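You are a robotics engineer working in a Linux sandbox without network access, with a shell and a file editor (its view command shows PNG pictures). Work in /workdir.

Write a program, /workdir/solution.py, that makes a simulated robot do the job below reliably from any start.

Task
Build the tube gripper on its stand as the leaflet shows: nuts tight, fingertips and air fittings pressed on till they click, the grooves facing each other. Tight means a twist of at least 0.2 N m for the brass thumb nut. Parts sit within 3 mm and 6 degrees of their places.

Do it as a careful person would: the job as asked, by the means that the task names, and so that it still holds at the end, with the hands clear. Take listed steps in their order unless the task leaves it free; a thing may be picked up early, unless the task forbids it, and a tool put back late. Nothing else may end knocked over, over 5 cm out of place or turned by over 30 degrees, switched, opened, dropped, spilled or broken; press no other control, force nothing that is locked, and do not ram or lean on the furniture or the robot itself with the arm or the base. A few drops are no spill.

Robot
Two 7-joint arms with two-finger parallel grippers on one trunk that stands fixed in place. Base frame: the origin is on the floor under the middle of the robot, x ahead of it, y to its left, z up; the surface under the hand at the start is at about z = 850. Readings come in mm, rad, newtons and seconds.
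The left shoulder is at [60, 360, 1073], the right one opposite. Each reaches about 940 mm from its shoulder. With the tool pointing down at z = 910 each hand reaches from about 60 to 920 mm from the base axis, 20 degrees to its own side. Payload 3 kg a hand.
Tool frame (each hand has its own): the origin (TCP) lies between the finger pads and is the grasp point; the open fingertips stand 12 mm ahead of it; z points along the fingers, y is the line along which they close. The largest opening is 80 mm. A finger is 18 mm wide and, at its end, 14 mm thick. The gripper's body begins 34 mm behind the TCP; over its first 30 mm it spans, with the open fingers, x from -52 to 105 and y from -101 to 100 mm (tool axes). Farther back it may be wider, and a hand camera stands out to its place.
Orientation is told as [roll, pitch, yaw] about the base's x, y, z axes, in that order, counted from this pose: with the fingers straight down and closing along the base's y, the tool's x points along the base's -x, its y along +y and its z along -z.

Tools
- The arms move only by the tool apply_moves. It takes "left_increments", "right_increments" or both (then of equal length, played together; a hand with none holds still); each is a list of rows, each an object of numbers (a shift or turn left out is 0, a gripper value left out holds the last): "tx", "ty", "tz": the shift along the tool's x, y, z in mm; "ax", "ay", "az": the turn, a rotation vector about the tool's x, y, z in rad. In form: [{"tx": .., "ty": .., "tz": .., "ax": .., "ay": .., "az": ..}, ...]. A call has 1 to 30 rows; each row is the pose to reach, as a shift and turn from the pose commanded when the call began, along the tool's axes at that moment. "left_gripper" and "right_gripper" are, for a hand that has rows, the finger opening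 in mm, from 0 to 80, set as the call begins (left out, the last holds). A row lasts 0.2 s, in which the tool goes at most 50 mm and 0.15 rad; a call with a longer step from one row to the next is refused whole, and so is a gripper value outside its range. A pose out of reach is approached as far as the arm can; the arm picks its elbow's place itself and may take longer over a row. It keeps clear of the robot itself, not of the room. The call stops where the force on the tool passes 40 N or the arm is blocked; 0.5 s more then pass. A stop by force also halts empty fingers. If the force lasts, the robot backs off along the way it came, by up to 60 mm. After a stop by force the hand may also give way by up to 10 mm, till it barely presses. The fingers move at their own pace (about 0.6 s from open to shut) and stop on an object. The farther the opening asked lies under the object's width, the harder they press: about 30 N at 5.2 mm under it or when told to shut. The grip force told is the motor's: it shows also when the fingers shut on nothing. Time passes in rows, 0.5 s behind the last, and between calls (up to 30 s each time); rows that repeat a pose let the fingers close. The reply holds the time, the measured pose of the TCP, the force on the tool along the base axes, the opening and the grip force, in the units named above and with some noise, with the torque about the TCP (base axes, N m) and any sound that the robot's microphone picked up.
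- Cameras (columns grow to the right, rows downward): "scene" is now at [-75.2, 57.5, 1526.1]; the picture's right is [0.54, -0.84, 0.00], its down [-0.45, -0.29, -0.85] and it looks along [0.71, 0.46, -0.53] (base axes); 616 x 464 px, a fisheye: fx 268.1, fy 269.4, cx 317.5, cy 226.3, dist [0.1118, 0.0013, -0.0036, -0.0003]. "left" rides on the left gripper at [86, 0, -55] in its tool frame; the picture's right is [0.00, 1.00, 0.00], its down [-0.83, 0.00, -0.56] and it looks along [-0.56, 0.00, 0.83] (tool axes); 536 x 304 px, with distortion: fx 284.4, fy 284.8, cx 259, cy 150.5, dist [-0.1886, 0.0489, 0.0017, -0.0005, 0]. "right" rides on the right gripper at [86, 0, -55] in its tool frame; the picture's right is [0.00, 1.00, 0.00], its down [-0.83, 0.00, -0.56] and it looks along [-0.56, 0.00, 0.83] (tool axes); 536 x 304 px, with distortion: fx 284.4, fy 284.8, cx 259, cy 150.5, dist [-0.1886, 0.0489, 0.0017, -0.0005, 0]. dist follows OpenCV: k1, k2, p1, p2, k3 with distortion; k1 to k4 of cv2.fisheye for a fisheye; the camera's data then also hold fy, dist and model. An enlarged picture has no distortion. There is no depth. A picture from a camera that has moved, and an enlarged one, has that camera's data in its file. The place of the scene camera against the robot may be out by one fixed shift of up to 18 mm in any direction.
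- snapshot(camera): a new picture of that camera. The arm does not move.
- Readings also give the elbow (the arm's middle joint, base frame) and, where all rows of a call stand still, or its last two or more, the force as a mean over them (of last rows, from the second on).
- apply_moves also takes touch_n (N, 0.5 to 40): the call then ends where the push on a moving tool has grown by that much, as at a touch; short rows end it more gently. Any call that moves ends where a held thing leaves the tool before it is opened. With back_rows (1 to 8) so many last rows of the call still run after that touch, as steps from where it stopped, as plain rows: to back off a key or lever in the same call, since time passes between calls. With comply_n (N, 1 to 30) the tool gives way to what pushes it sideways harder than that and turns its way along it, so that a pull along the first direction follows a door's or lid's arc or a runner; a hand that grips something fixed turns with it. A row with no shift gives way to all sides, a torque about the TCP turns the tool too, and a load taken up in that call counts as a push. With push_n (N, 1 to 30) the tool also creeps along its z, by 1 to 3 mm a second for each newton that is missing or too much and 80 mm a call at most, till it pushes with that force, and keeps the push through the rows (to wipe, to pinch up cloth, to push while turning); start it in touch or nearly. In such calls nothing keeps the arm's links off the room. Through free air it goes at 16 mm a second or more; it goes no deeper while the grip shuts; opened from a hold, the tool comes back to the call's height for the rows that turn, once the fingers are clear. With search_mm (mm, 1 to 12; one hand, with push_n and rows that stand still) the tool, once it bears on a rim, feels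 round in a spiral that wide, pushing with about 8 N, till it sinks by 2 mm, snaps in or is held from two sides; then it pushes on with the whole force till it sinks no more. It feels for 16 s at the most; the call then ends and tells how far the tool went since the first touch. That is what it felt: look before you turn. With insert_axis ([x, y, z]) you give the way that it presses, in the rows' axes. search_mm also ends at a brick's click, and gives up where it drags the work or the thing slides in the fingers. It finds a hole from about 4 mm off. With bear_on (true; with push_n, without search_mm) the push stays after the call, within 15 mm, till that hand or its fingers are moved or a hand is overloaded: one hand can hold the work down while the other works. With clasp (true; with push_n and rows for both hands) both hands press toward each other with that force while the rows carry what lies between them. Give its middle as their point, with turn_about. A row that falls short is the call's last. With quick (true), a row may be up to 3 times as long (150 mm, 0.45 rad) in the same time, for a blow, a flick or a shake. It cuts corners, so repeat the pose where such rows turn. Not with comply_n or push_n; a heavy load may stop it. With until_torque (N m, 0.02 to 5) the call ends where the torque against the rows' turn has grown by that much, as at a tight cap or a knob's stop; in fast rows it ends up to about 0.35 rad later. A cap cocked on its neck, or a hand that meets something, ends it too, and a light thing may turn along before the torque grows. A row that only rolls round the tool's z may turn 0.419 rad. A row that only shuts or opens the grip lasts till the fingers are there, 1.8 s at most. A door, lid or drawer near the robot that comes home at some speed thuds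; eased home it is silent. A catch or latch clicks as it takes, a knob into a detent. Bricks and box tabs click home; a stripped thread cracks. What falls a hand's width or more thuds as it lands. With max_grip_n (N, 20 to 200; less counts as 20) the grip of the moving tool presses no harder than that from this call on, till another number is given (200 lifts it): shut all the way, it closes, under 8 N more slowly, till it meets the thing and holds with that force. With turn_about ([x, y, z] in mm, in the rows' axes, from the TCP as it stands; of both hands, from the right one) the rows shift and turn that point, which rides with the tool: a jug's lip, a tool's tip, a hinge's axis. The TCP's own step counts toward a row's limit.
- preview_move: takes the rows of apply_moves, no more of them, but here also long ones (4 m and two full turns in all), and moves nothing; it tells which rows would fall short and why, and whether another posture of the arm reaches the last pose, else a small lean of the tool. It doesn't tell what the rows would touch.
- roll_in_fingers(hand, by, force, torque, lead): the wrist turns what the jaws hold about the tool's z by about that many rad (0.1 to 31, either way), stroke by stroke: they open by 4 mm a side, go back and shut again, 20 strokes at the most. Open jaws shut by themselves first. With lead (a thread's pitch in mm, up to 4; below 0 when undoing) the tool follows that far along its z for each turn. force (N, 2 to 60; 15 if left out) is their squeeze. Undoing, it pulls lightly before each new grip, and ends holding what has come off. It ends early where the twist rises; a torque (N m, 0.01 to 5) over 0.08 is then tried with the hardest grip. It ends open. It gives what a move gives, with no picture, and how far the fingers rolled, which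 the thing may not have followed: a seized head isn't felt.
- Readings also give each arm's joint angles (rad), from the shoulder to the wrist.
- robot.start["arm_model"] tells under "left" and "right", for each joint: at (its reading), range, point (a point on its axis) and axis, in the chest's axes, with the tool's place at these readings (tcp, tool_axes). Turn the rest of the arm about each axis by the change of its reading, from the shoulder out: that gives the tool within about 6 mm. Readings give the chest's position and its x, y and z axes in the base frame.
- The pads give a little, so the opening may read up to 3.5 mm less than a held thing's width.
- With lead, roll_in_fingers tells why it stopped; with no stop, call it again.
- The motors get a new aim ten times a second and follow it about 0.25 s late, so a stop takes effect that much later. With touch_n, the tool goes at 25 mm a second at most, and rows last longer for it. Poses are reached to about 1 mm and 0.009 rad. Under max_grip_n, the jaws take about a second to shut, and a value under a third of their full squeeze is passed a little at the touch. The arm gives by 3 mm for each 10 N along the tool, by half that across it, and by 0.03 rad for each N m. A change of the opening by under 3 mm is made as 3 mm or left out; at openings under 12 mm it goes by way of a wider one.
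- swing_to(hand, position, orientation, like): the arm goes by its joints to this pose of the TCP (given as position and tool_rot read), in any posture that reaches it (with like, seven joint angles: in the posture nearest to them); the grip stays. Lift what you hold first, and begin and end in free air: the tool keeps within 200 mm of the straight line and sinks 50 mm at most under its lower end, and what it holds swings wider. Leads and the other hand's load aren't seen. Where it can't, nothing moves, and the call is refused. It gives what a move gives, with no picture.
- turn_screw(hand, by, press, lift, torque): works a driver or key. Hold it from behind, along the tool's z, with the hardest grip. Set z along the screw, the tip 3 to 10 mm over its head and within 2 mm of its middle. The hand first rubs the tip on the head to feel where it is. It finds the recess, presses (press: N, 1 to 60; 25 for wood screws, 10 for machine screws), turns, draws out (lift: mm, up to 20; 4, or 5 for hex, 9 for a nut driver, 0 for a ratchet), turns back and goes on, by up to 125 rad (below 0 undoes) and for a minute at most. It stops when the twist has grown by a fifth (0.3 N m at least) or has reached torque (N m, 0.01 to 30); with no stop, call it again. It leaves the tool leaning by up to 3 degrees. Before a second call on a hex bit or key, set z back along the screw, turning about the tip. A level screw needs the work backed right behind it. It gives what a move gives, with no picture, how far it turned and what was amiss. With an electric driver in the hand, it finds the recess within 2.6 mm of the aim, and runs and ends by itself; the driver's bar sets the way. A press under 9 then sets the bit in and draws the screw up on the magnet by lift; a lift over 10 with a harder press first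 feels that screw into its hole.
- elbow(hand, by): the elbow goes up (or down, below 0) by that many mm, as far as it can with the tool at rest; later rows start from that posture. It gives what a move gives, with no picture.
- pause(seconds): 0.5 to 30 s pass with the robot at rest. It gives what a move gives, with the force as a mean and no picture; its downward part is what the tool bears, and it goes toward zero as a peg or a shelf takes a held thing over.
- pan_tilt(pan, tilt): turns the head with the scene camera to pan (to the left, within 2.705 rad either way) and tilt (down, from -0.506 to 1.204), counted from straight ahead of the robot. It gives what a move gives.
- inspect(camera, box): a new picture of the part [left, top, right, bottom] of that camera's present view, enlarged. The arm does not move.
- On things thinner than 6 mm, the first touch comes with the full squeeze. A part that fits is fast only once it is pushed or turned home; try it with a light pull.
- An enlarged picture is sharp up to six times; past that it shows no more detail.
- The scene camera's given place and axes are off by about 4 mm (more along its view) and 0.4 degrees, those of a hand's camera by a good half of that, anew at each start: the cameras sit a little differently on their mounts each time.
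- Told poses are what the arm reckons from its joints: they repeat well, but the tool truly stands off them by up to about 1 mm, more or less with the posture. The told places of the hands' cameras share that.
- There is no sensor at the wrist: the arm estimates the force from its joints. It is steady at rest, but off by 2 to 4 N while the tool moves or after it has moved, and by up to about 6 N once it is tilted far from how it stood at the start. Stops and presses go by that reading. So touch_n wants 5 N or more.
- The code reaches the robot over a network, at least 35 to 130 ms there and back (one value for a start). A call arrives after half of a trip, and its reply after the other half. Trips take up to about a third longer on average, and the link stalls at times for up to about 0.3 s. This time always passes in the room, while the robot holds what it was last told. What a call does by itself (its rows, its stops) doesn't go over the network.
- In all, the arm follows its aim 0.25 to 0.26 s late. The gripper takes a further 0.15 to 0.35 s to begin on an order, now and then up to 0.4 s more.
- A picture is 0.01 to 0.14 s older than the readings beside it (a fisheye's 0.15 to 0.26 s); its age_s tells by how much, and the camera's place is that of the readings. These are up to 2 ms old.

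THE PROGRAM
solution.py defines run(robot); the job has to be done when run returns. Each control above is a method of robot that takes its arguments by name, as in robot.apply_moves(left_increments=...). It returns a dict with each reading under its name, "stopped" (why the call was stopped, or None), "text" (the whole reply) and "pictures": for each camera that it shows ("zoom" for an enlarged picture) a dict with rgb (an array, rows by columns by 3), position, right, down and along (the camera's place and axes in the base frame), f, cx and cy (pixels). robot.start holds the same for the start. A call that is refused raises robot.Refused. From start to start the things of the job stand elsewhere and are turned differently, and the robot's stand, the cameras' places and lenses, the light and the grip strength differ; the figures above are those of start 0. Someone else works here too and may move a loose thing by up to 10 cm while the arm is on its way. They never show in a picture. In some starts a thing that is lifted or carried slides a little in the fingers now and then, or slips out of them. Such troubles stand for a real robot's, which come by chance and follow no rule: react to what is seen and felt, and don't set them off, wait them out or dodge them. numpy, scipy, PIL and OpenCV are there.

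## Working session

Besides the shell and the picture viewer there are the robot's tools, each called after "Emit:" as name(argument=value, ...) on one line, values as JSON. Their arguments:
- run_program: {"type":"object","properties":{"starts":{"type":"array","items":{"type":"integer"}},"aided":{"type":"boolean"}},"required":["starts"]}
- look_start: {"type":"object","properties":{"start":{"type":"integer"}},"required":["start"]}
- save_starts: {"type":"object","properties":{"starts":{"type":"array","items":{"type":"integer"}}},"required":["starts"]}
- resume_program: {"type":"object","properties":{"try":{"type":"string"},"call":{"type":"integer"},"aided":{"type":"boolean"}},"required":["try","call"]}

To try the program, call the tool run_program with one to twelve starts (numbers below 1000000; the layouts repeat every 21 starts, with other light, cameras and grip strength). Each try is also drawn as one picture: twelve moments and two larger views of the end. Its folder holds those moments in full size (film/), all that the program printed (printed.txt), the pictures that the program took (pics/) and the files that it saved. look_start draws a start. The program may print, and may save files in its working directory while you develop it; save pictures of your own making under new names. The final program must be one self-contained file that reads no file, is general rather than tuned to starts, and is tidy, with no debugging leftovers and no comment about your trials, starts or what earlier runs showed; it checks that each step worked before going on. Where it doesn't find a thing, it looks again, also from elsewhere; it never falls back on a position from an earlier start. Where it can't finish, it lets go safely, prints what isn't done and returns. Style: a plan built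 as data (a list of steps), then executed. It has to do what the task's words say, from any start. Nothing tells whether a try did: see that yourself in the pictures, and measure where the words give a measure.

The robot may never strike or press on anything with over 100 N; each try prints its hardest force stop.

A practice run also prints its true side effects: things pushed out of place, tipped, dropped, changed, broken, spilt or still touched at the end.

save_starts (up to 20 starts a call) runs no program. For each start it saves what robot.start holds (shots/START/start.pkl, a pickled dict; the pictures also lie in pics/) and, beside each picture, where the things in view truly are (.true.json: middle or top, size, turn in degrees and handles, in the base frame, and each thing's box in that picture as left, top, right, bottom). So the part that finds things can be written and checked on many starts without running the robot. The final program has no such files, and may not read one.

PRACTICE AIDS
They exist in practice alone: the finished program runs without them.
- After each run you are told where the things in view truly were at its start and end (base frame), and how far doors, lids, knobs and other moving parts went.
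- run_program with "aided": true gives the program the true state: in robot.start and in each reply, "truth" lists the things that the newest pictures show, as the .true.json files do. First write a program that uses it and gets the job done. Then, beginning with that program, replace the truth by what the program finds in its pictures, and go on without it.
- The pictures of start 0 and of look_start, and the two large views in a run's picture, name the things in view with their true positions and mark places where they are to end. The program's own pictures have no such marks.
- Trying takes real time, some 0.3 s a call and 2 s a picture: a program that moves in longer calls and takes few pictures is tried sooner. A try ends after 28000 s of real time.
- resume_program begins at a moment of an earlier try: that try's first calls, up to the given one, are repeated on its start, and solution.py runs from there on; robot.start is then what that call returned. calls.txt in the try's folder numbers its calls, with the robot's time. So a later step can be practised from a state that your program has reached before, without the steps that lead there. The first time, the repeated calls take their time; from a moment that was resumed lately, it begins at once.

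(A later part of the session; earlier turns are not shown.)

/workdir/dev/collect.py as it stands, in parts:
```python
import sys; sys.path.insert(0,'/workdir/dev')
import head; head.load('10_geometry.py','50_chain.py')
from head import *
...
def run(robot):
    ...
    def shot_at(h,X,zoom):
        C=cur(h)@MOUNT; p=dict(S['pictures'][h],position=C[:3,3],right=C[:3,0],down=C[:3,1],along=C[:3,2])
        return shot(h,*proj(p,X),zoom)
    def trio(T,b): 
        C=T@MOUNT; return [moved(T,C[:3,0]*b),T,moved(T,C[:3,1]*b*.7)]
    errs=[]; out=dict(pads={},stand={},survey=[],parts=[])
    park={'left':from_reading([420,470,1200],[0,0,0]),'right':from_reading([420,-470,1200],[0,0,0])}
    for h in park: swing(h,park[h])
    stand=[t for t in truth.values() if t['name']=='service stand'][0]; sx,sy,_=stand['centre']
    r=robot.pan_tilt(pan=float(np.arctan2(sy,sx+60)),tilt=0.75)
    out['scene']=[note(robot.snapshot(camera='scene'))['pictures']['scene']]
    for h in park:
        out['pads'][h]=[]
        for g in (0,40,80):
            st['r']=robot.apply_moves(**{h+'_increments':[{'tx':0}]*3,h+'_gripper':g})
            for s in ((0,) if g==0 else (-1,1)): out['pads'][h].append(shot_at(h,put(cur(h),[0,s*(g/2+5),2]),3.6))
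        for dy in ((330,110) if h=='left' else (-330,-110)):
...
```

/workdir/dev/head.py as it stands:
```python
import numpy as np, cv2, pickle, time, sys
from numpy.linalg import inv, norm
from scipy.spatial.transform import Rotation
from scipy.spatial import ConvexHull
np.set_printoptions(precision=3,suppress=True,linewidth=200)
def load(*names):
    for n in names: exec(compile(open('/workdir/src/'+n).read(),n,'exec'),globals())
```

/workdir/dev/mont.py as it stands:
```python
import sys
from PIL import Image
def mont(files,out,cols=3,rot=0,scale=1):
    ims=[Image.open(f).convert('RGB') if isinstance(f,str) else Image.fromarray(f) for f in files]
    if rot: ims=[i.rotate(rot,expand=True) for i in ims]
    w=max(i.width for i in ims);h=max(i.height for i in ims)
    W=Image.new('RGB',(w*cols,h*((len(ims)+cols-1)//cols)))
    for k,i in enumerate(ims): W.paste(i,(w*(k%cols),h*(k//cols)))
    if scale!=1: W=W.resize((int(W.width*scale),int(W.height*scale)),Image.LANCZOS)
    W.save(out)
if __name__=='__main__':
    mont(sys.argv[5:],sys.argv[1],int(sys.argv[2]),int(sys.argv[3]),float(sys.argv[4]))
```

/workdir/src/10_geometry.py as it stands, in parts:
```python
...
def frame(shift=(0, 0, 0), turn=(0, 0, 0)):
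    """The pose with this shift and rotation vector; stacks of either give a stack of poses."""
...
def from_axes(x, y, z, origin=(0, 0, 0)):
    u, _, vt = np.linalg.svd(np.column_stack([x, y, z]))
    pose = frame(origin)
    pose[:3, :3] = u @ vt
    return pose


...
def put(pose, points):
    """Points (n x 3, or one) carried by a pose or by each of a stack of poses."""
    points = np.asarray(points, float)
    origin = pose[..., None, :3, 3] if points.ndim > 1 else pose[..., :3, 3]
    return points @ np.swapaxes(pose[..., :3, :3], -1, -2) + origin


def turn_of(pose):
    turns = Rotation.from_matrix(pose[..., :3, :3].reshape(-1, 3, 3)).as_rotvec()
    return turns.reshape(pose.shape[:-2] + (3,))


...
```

View /tmp/a.png

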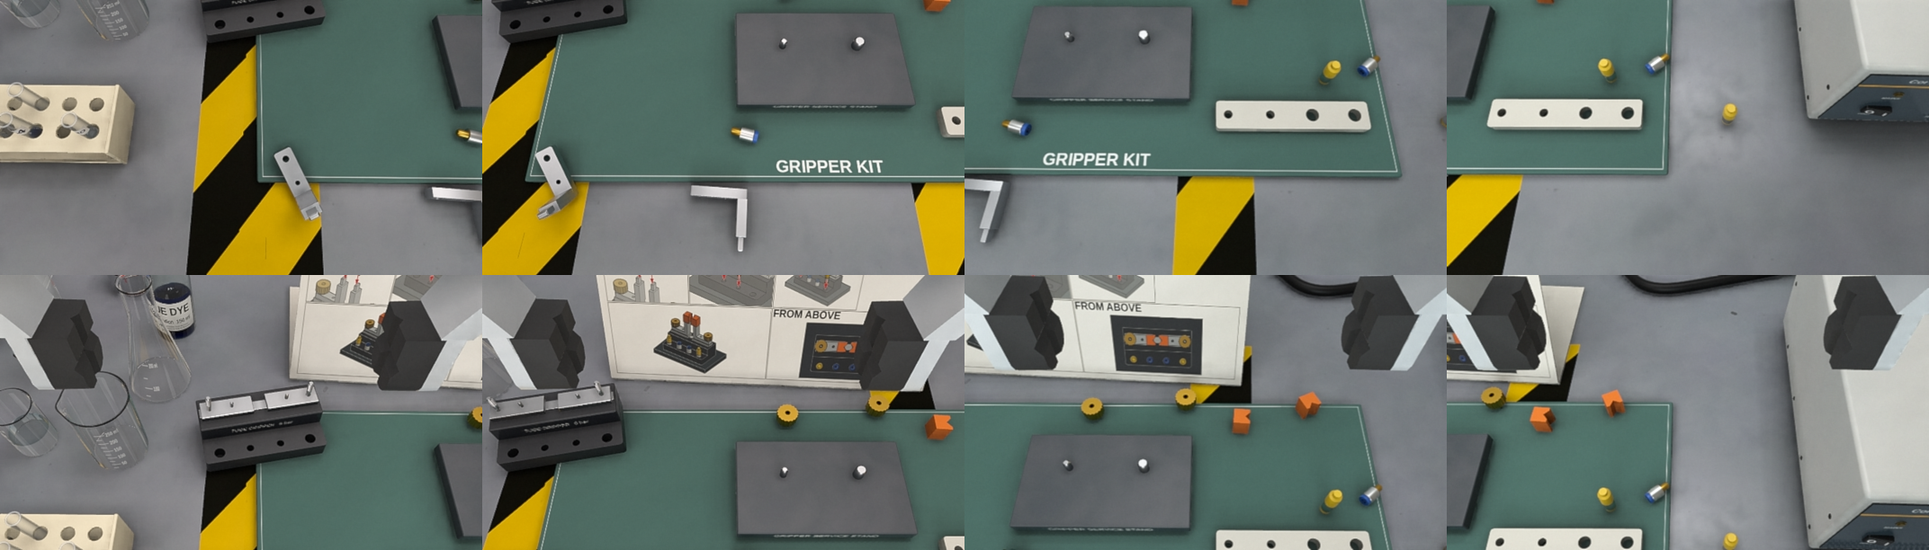

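View /tmp/b.png

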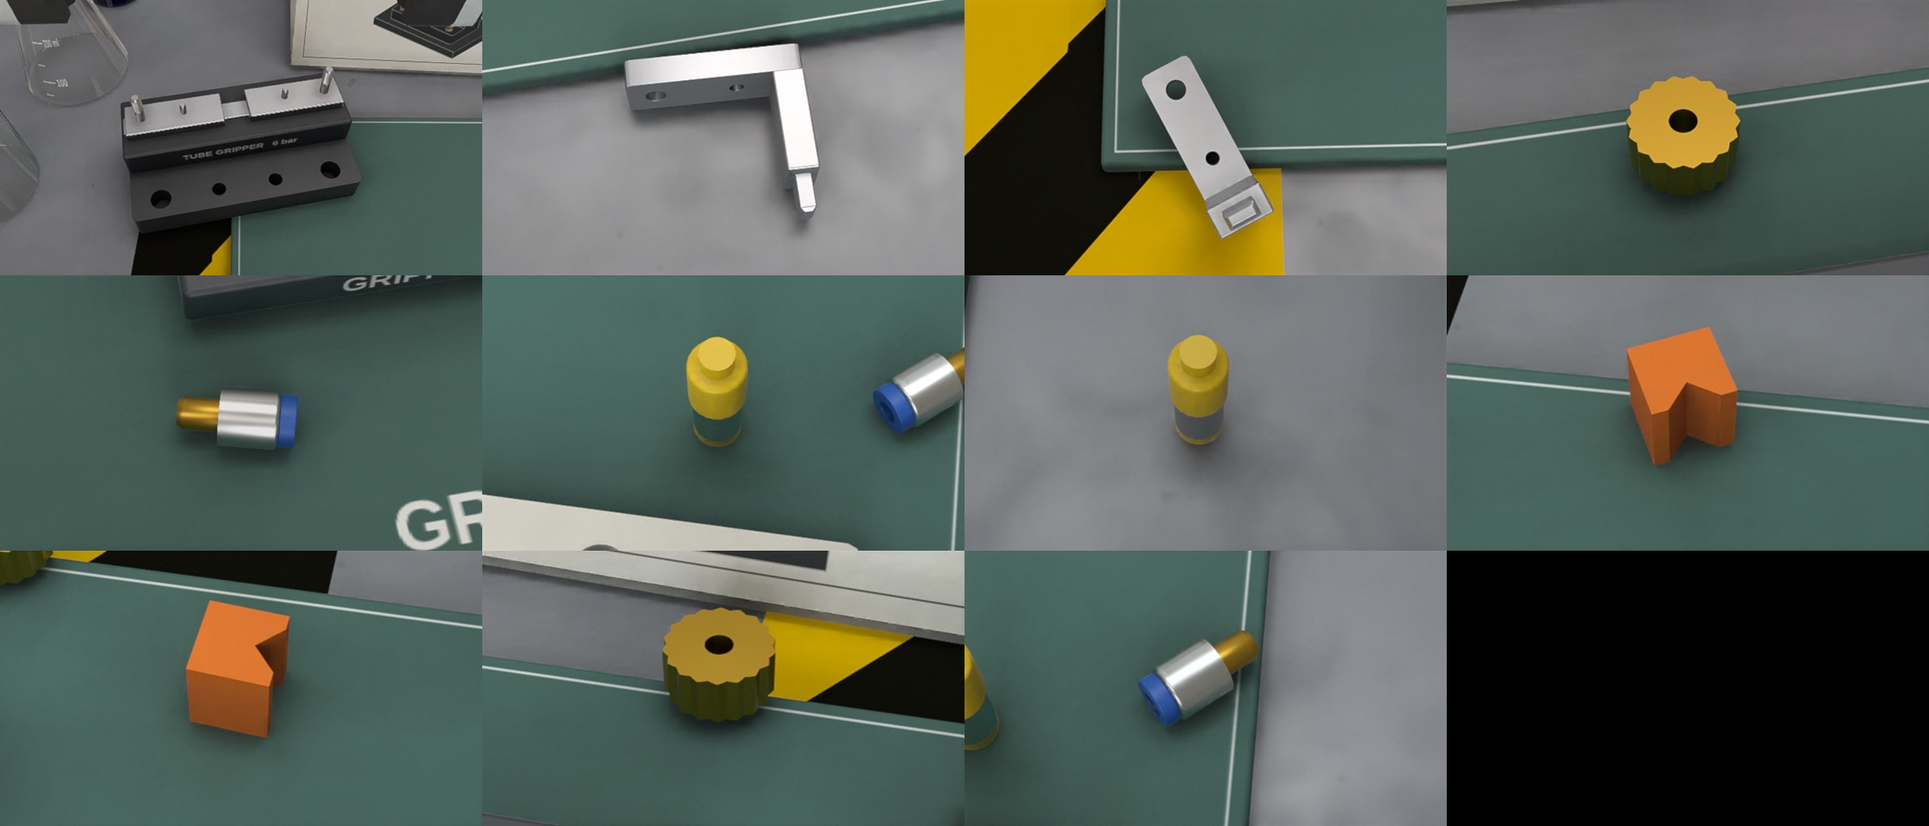

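View /tmp/c.png

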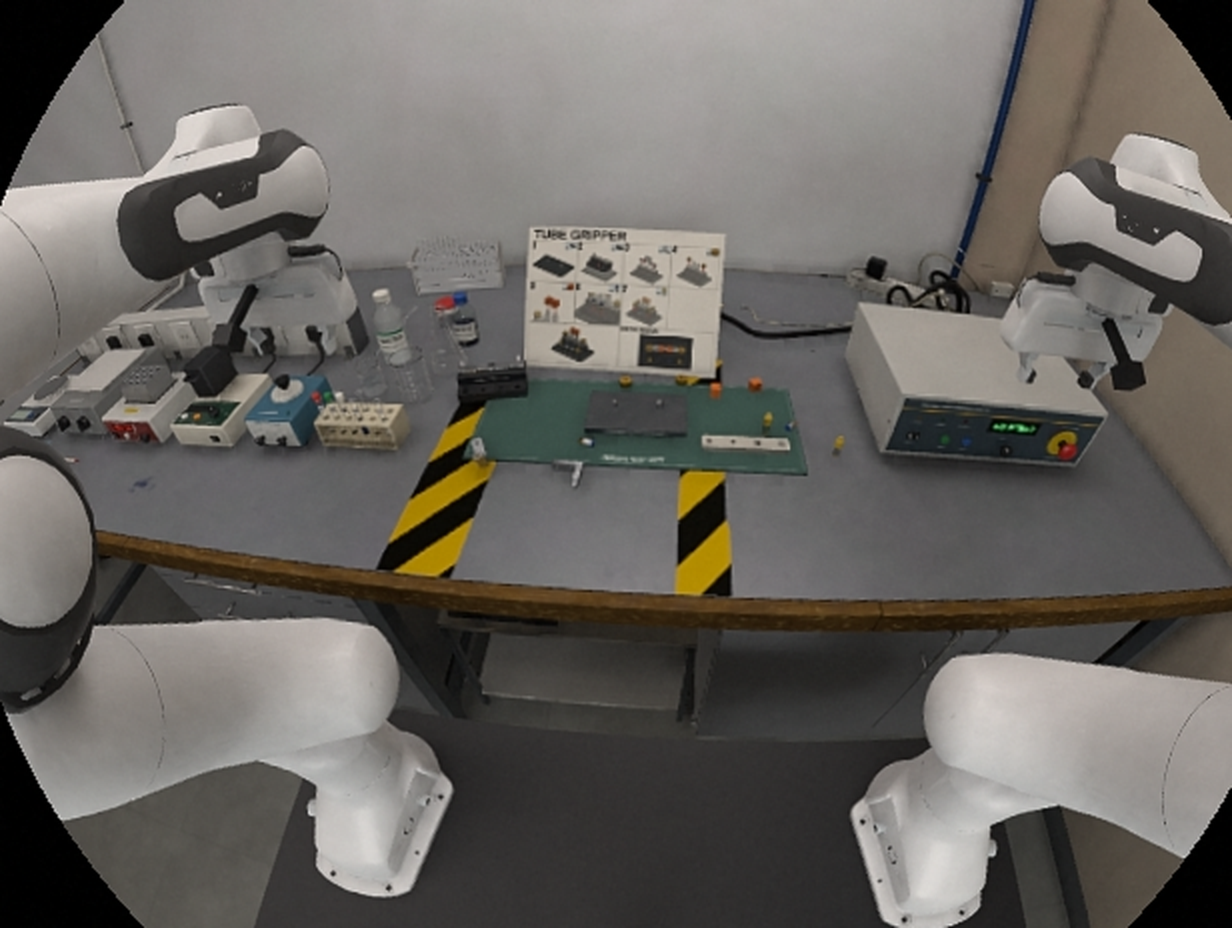

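```bash
cd /workdir && python3 - <<'E'
import sys,pickle; sys.path.insert(0,'/workdir/dev')
from mont import mont
import numpy as np
D=pickle.load(open('runs/007_start7/data.pkl','rb'))
ims=[p['rgb'] for h in ('left','right') for p in D['pads'][h]]
V=pickle.load(open('runs/006_start4/views.pkl','rb'))
print(type(V),len(V), list(V)[:30] if isinstance(V,dict) else [ (v.keys() if isinstance(v,dict) else type(v)) for v in V][:2])
ims=[(255*(i/255.)**0.6).astype(np.uint8) for i in ims]
mont(ims,'/tmp/a.png',3,180,1)
E
ls runs/006_start4/pics | head -50
```

```text
<class 'list'> 7 [dict_keys(['kind', 'gap', 'full', 'zooms', 'pos', 'rot']), dict_keys(['kind', 'gap', 'full', 'zooms', 'pos', 'rot'])]
000_left.json
000_left.png
000_right.json
000_right.png
000_scene.json
000_scene.png
002_left.json
002_left.png
003_zoom.json
003_zoom.png
004_zoom.json
004_zoom.png
006_left.json
006_left.png
007_zoom.json
007_zoom.png
008_zoom.json
008_zoom.png
011_left.json
011_left.png
012_zoom.json
012_zoom.png
014_left.json
014_left.png
015_zoom.json
015_zoom.png
023_right.json
023_right.png
024_zoom.json
024_zoom.png
025_zoom.json
025_zoom.png
031_right.json
031_right.png
032_zoom.json
032_zoom.png
033_zoom.json
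033_zoom.png
039_right.json
039_right.png
040_zoom.json
040_zoom.png
041_zoom.json
041_zoom.png
```

View /tmp/a.png

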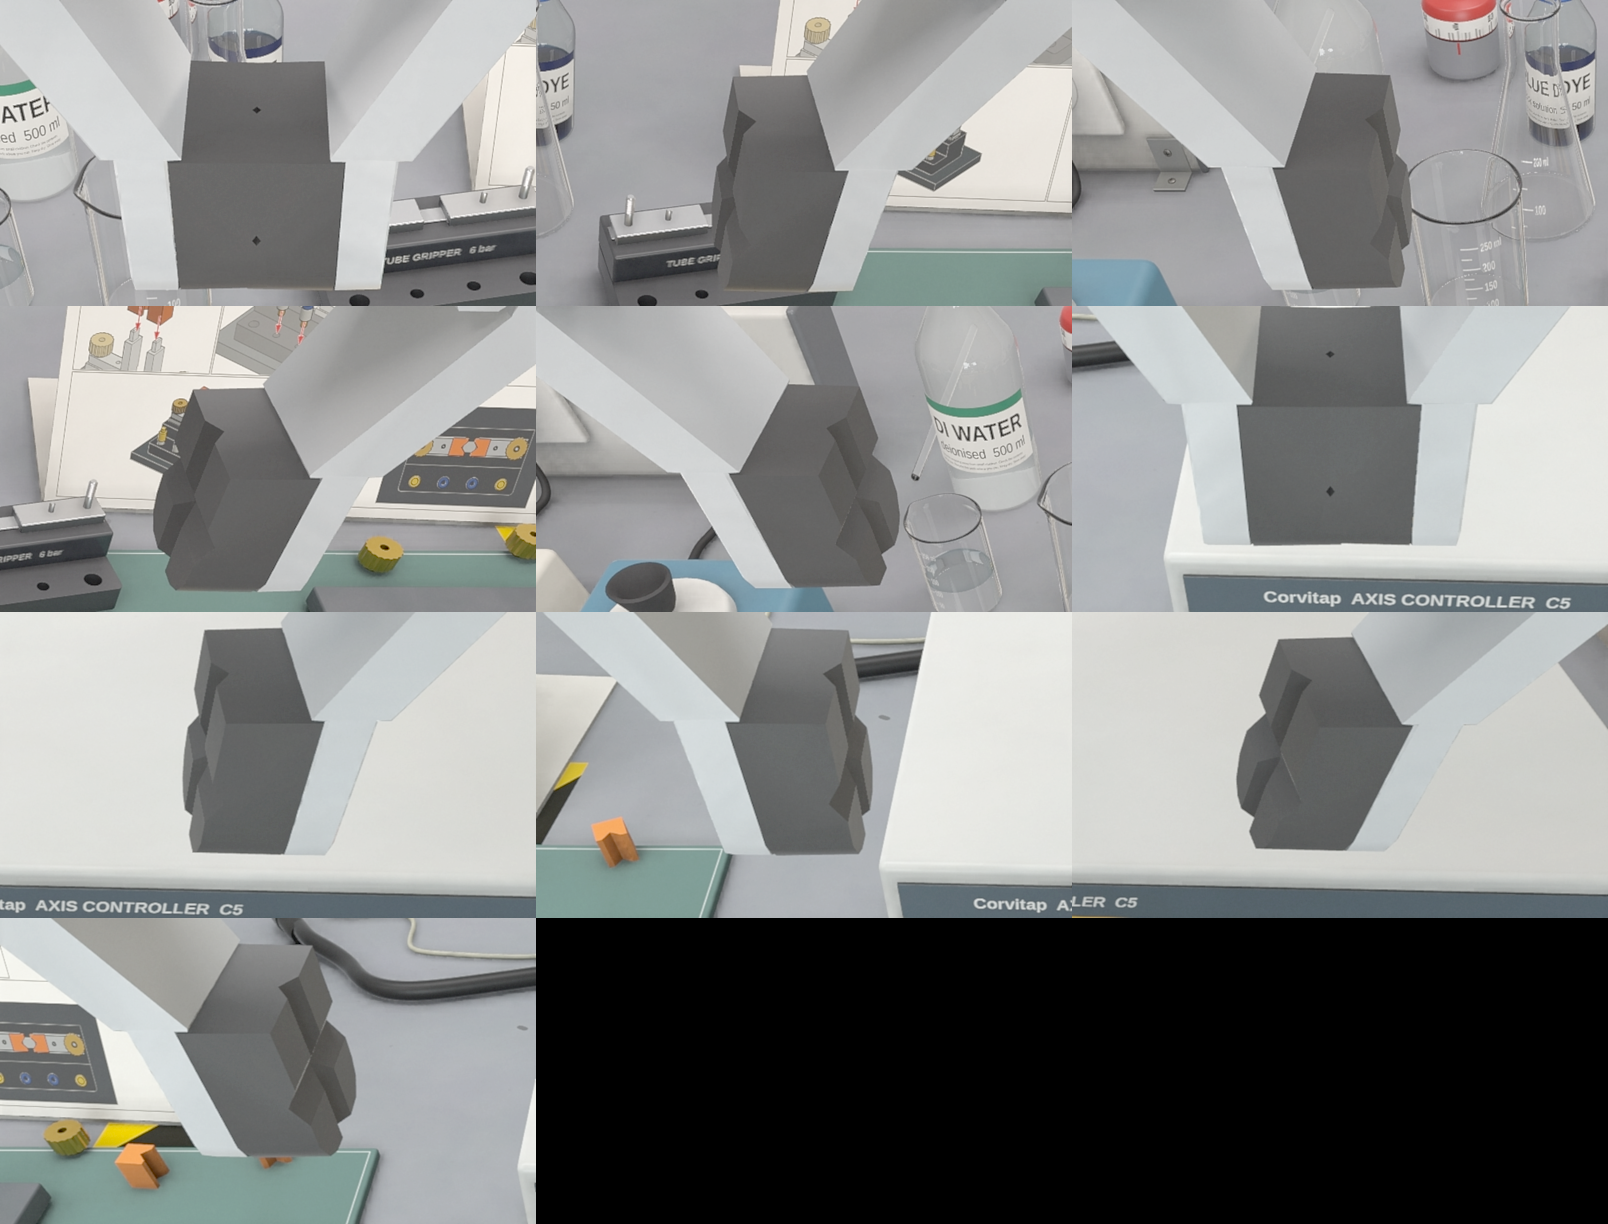

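```bash
cd /workdir && cat > src/20_view.py <<'E'
# ---------------------------------------------------------------- pictures

class View:
    """A picture without distortion, its camera's pose, and the solids (the hand's own fingers) that hide part of it."""

    def __init__(self, picture, correction=np.eye(4), blinds=()):
        self.pose = from_axes(picture["right"], picture["down"], picture["along"], picture["position"]) @ correction
        self.focal, self.centre = picture["f"], np.array([picture["cx"], picture["cy"]])
        self.rgb, self.blinds = picture["rgb"], blinds
        self.size = np.array(self.rgb.shape[1::-1])
        self.smooth = cv2.GaussianBlur(self.rgb.astype(np.float32), (0, 0), 0.7)

    @property
    def eye(self):
        return self.pose[:3, 3]

    def pixels(self, points):
        local = (points - self.eye) @ self.pose[:3, :3]
        return self.focal * local[..., :2] / np.maximum(local[..., 2:], 1) + self.centre

    def rays(self, pixels):
        flat = (np.asarray(pixels, float) - self.centre) / self.focal
        return flat @ self.pose[:3, :2].T + self.pose[:3, 2]

    def on_level(self, pixels, height):
        rays = self.rays(pixels)
        return self.eye + rays * ((height - self.eye[2]) / rays[..., 2])[..., None]

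    def shows(self, points, border=4):
        pixels = self.pixels(points)
        return ((pixels > border) & (pixels < self.size - 1 - border)).all(-1) & ~hidden(points, self.eye, self.blinds)

    def colours(self, pixels):
        grid = np.asarray(pixels, np.float32).reshape(len(pixels), -1, 2)
        found = cv2.remap(self.smooth, grid, None, cv2.INTER_LINEAR, borderMode=cv2.BORDER_REPLICATE)
        return found.reshape(np.shape(pixels)[:-1] + (3,))


def hull(corners):
    """The planes (outward normal, offset) of the convex solid round these corners."""
    planes = ConvexHull(corners).equations
    return planes[np.unique(planes.round(3), axis=0, return_index=True)[1]]


def hidden(points, eye, solids):
    """Which points the eye cannot see because one of the convex solids is in the way."""
    result = np.zeros(len(points), bool)
    for planes in solids:
        here = points @ planes[:, :3].T + planes[:, 3] + 0.1
        there = planes[:, :3] @ eye + planes[:, 3] + 0.1
        cut = here / (here - there + 1e-9)
        enters = np.where(here > 0, np.where(there < 0, cut, 2), 0).max(1)
        leaves = np.where((there > 0) & (here <= 0), cut, 1).min(1)
        result |= enters < leaves
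    return result
E
cat > src/25_stereo.py <<'E'
def cloud_of(views, lowest, highest):
    """Points and colours on the edges seen in the first view, by a sweep of level planes through all views."""
    main, others = views[0], views[1:]
    corners = np.float32([(0, 0), (1, 0), (1, 1), (0, 1)]) * main.size

    def detail(view):
        tone = np.log(view.smooth + 25)
        return tone - cv2.GaussianBlur(tone, (0, 0), 2.5)

    def total(image):
        return cv2.blur(cv2.transform(image * image, np.ones((1, 3))), (7, 7))

    near, far = main.eye[2] - highest, main.eye[2] - lowest
    base = max(norm(view.eye - main.eye) for view in others)
    nearness = np.arange(1 / far, 1 / near, 0.6 / (base * main.focal))
    own = detail(main)
    strength = total(own)
    costs = np.zeros((len(nearness),) + strength.shape, np.float32)
    for view in others:
        other = detail(view)
        for cost, height in zip(costs, main.eye[2] - 1 / nearness):
            warp = cv2.getPerspectiveTransform(np.float32(corners), np.float32(view.pixels(main.on_level(corners, height))))
            seen = cv2.warpPerspective(other, warp, tuple(main.size), flags=cv2.INTER_LINEAR | cv2.WARP_INVERSE_MAP)
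            cost += np.minimum(total(seen - own) / (strength + 4e-4), 1) / len(others)
    edge = cv2.transform(own * own, np.ones((1, 3)))
    rows, columns = np.nonzero((edge > 2e-3) & (edge > 0.8 * strength))
    curves = costs[:, rows, columns].T
    best = np.clip(curves.argmin(1), 1, len(nearness) - 2)
    before, at, after = (curves[np.arange(len(best)), best + step] for step in (-1, 0, 1))
    rival = np.where(np.abs(np.arange(len(nearness)) - best[:, None]) > 3, curves, 1).min(1)
    sure = (at < 0.2) & (at < 0.5 * rival - 0.02) & (at < before) & (at < after)
    level = best + 0.5 * (before - after) / np.maximum(before - 2 * at + after, 1e-6)
    heights = main.eye[2] - 1 / np.interp(level, np.arange(len(nearness)), nearness)
    pixels = np.column_stack([columns, rows])
    return main.on_level(pixels[sure], heights[sure]), main.smooth[rows[sure], columns[sure]]
E
cat > dev/data.py <<'E'
import pickle,glob
def starts(): return sorted(int(f.split('start')[1].split('/')[0]) for f in glob.glob('/workdir/runs/00[78]_start*/data.pkl'))
def data(s): return pickle.load(open(glob.glob(f'/workdir/runs/00[78]_start{s}/data.pkl')[0],'rb'))
E
cat > dev/t2.py <<'E'
import head; head.load('10_geometry.py','20_view.py','25_stereo.py')
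from head import *
from data import *
def top(P,D,s=1.8):
    st=[t for t in D['truth'] if t['name']=='service stand'][0]['centre']
    im=np.zeros((int(600*s),int(1100*s),3),np.uint8)
    f=lambda P:(np.c_[(st[1]+550-P[:,1]),(st[0]+330-P[:,0])]*s).astype(int)
    P=P[np.argsort(P[:,2])]; q=f(P); ok=(q>=0).all(1)&(q[:,0]<im.shape[1]-1)&(q[:,1]<im.shape[0]-1)
    c=cv2.applyColorMap(np.clip((P[:,2]-840)*3.5,0,255).astype(np.uint8)[:,None],cv2.COLORMAP_TURBO)[:,0,::-1]
    for dx in (0,1):
      for dy in (0,1): im[q[ok,1]+dy,q[ok,0]+dx]=c[ok]
    for t in D['truth']:
        p=f(np.array([t['centre']]))[0]; cv2.circle(im,tuple(p.tolist()),int(max(t['size'][:2])*.7*s) if t['size'][0]<100 else 3,(255,255,255),1); cv2.putText(im,t['name'].split()[-1],(int(p[0])+15,int(p[1])-20),0,.45,(255,255,255),1)
    return im
if __name__=='__main__':
  for s in sys.argv[1:]:
    D=data(s); t=time.time()
    P=np.vstack([cloud_of([View(tr[i]) for i in (1,0,2)],835,1050)[0] for tr in D['survey']]); print(len(P),time.time()-t)
    cv2.imwrite('/tmp/a.png',top(P,D)[...,::-1])
E
cd dev && python3 t2.py 7
```

```text
83771 5.96521782875061
```

View /tmp/a.png

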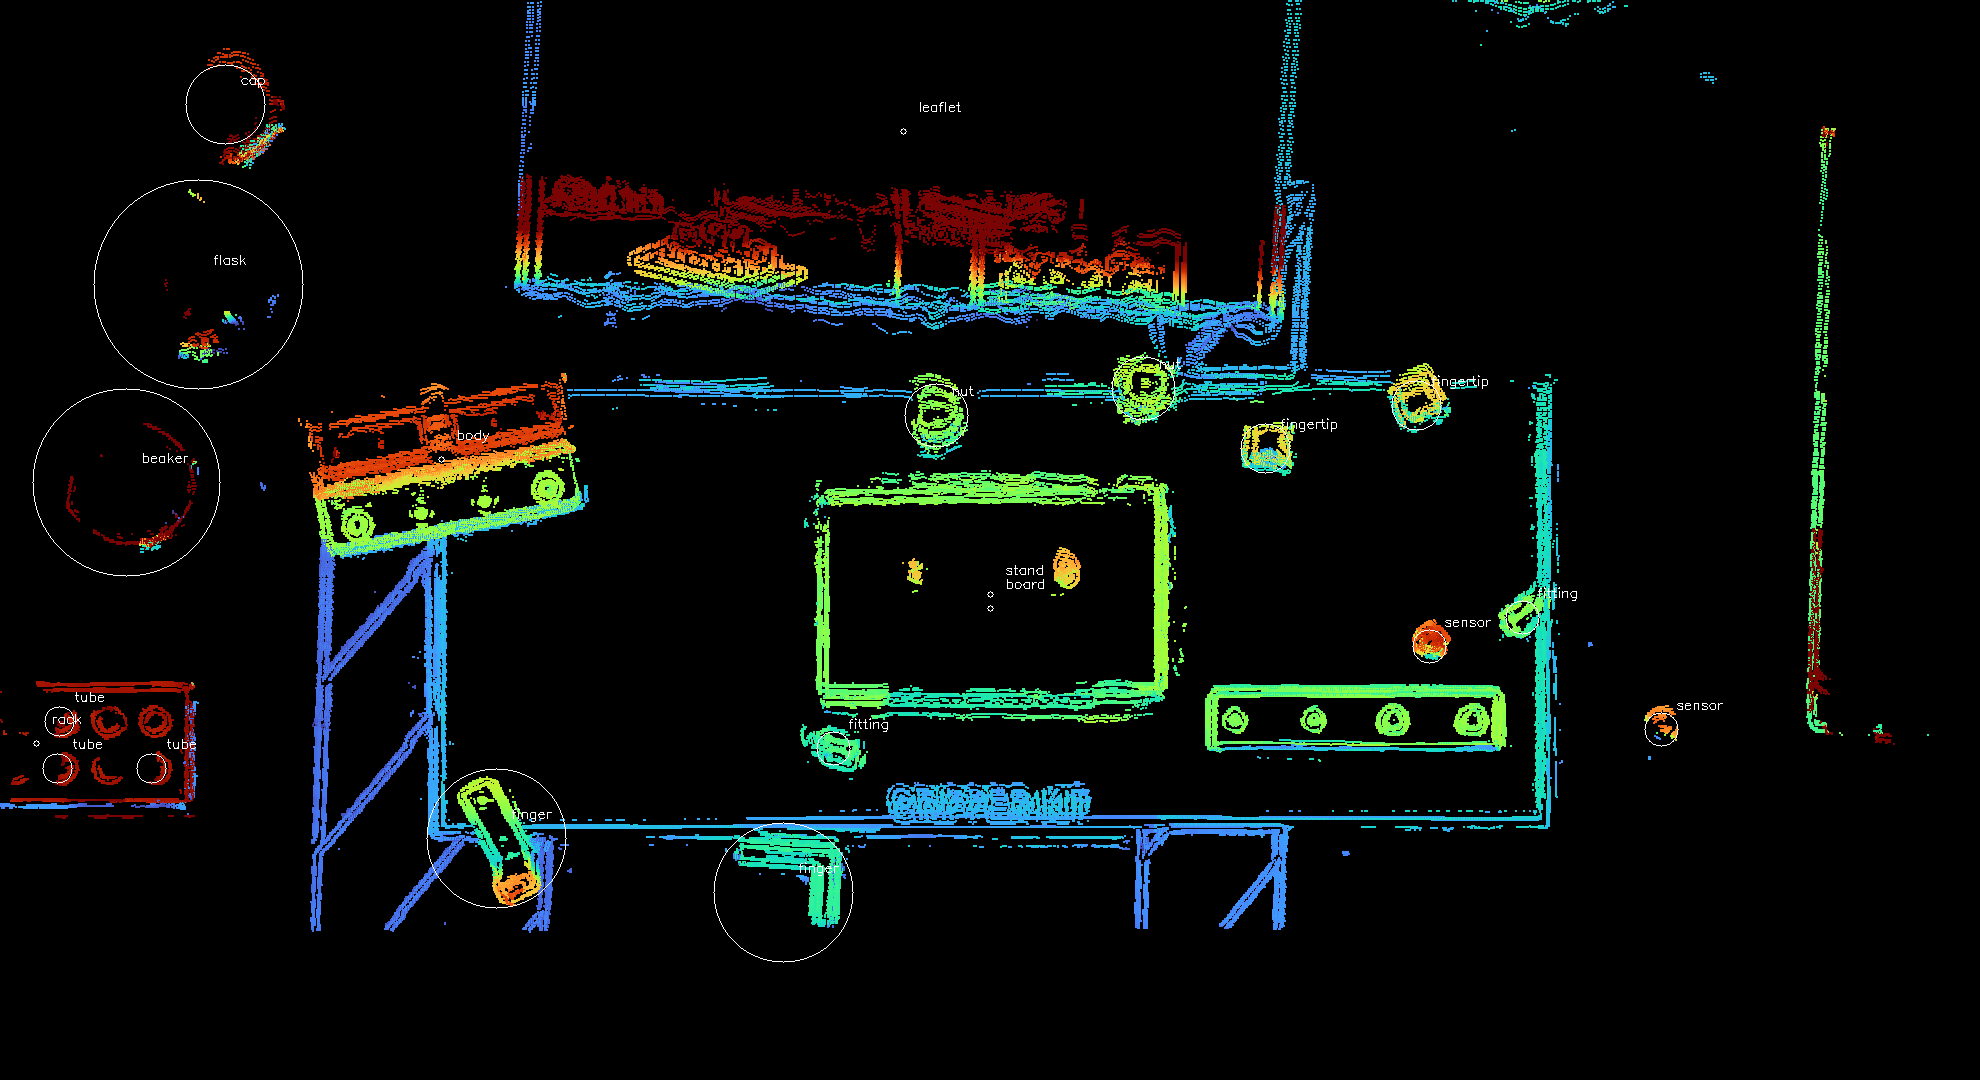

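```bash
cd /workdir/dev && cat > t3.py <<'E'
import head; head.load('10_geometry.py','20_view.py','25_stereo.py')
from head import *
from data import *
for s in (7,1,2,13,16):
    D=data(s); b=[t for t in D['truth'] if 'board' in t['name']][0]
    B=frame(b['centre'],[0,0,np.radians(b['yaw']+90)])
    print('start',s,b['centre'],b['yaw'])
    for k in (2,6,4,0):
        tr=D['survey'][k]; V=[View(tr[i]) for i in (1,0,2)]
        g=[cv2.cvtColor(v.rgb,cv2.COLOR_RGB2GRAY) for v in V]
        u=cv2.goodFeaturesToTrack(g[0],300,0.02,4)[:,0]
        X=V[0].on_level(u,858); L=put(inv(B),X)
        m=(np.abs(L[:,1])<90)&(L[:,0]<-95)&(L[:,0]>-120)
        if m.sum()<4: continue
        out=[]
        for v,gg in zip(V[1:],g[1:]):
            c=np.float32([(0,0),(500,0),(500,300),(0,300)])
            H=cv2.getPerspectiveTransform(c,np.float32(v.pixels(V[0].on_level(c,858))))
            w=cv2.warpPerspective(gg,H,(536,306),flags=cv2.INTER_CUBIC|cv2.WARP_INVERSE_MAP)
            p,st,_=cv2.calcOpticalFlowPyrLK(g[0],w,u[m],None,winSize=(11,11),maxLevel=0)
            out.append(np.median(p-u[m],0)); 
            out.append(turn_of(inv(V[0].pose)@v.pose)*1000); 
        print(k,tr[0]['hand'],m.sum(),*out, [p.get('age_s') for p in tr])
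E
python3 t3.py
```

```text
start 7 [710.0, 60.0, 860.0] -90.0
2 left 45 [0.064 0.239] [-0.447 -0.33  -0.137] [0.043 0.191] [-0.09  -0.492  0.572] [0.035, 0.042, 0.055]
6 right 49 [-0.329  0.343] [-0.353 -3.982  8.277] [-0.167  0.312] [ 0.184 -3.636  7.472] [0.053, 0.056, 0.026]
start 1 [656.0, 109.0, 860.0] -91.0
2 left 48 [0.326 0.078] [-0.224  0.004  0.423] [ 0.232 -0.196] [-8.229  1.33   0.615] [0.048, 0.055, 0.047]
6 right 45 [ 0.249 -0.116] [ 0.54  -3.16  -2.175] [0.301 0.384] [ 0.003 -0.373 -2.126] [0.031, 0.049, 0.023]
start 2 [668.0, 143.0, 860.0] -93.0
2 left 48 [-0.115  0.235] [-0.    -0.383 -0.448] [0.167 0.359] [-6.754  1.102 -0.744] [0.106, 0.104, 0.116]
6 right 47 [-0.692 -0.428] [-0.086 -0.422  0.215] [ 0.292 -0.794] [ -1.829 -10.937   4.603] [0.106, 0.11, 0.112]
start 13 [666.0, 75.0, 860.0] -91.0
2 left 46 [-0.64  -0.417] [ 0.  0. -0.] [-0.326 -0.552] [ 1.123 11.421 -4.664] [0.034, 0.051, 0.024]
6 right 48 [-0.273  0.063] [-0.021 -0.535  0.812] [-0.273 -0.242] [ 0.512  4.043 12.078] [0.044, 0.051, 0.021]
start 16 [669.0, 96.0, 860.0] -89.0
2 left 52 [-0.569  0.157] [ 0.314  0.42  -0.527] [ 0.012 -0.484] [ 0.628  0.132 -0.854] [0.018, 0.033, 0.024]
6 right 53 [0.495 0.327] [-1.525 -6.476 -3.146] [0.382 0.229] [-1.746 -7.088 -5.337] [0.041, 0.046, 0.037]
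```

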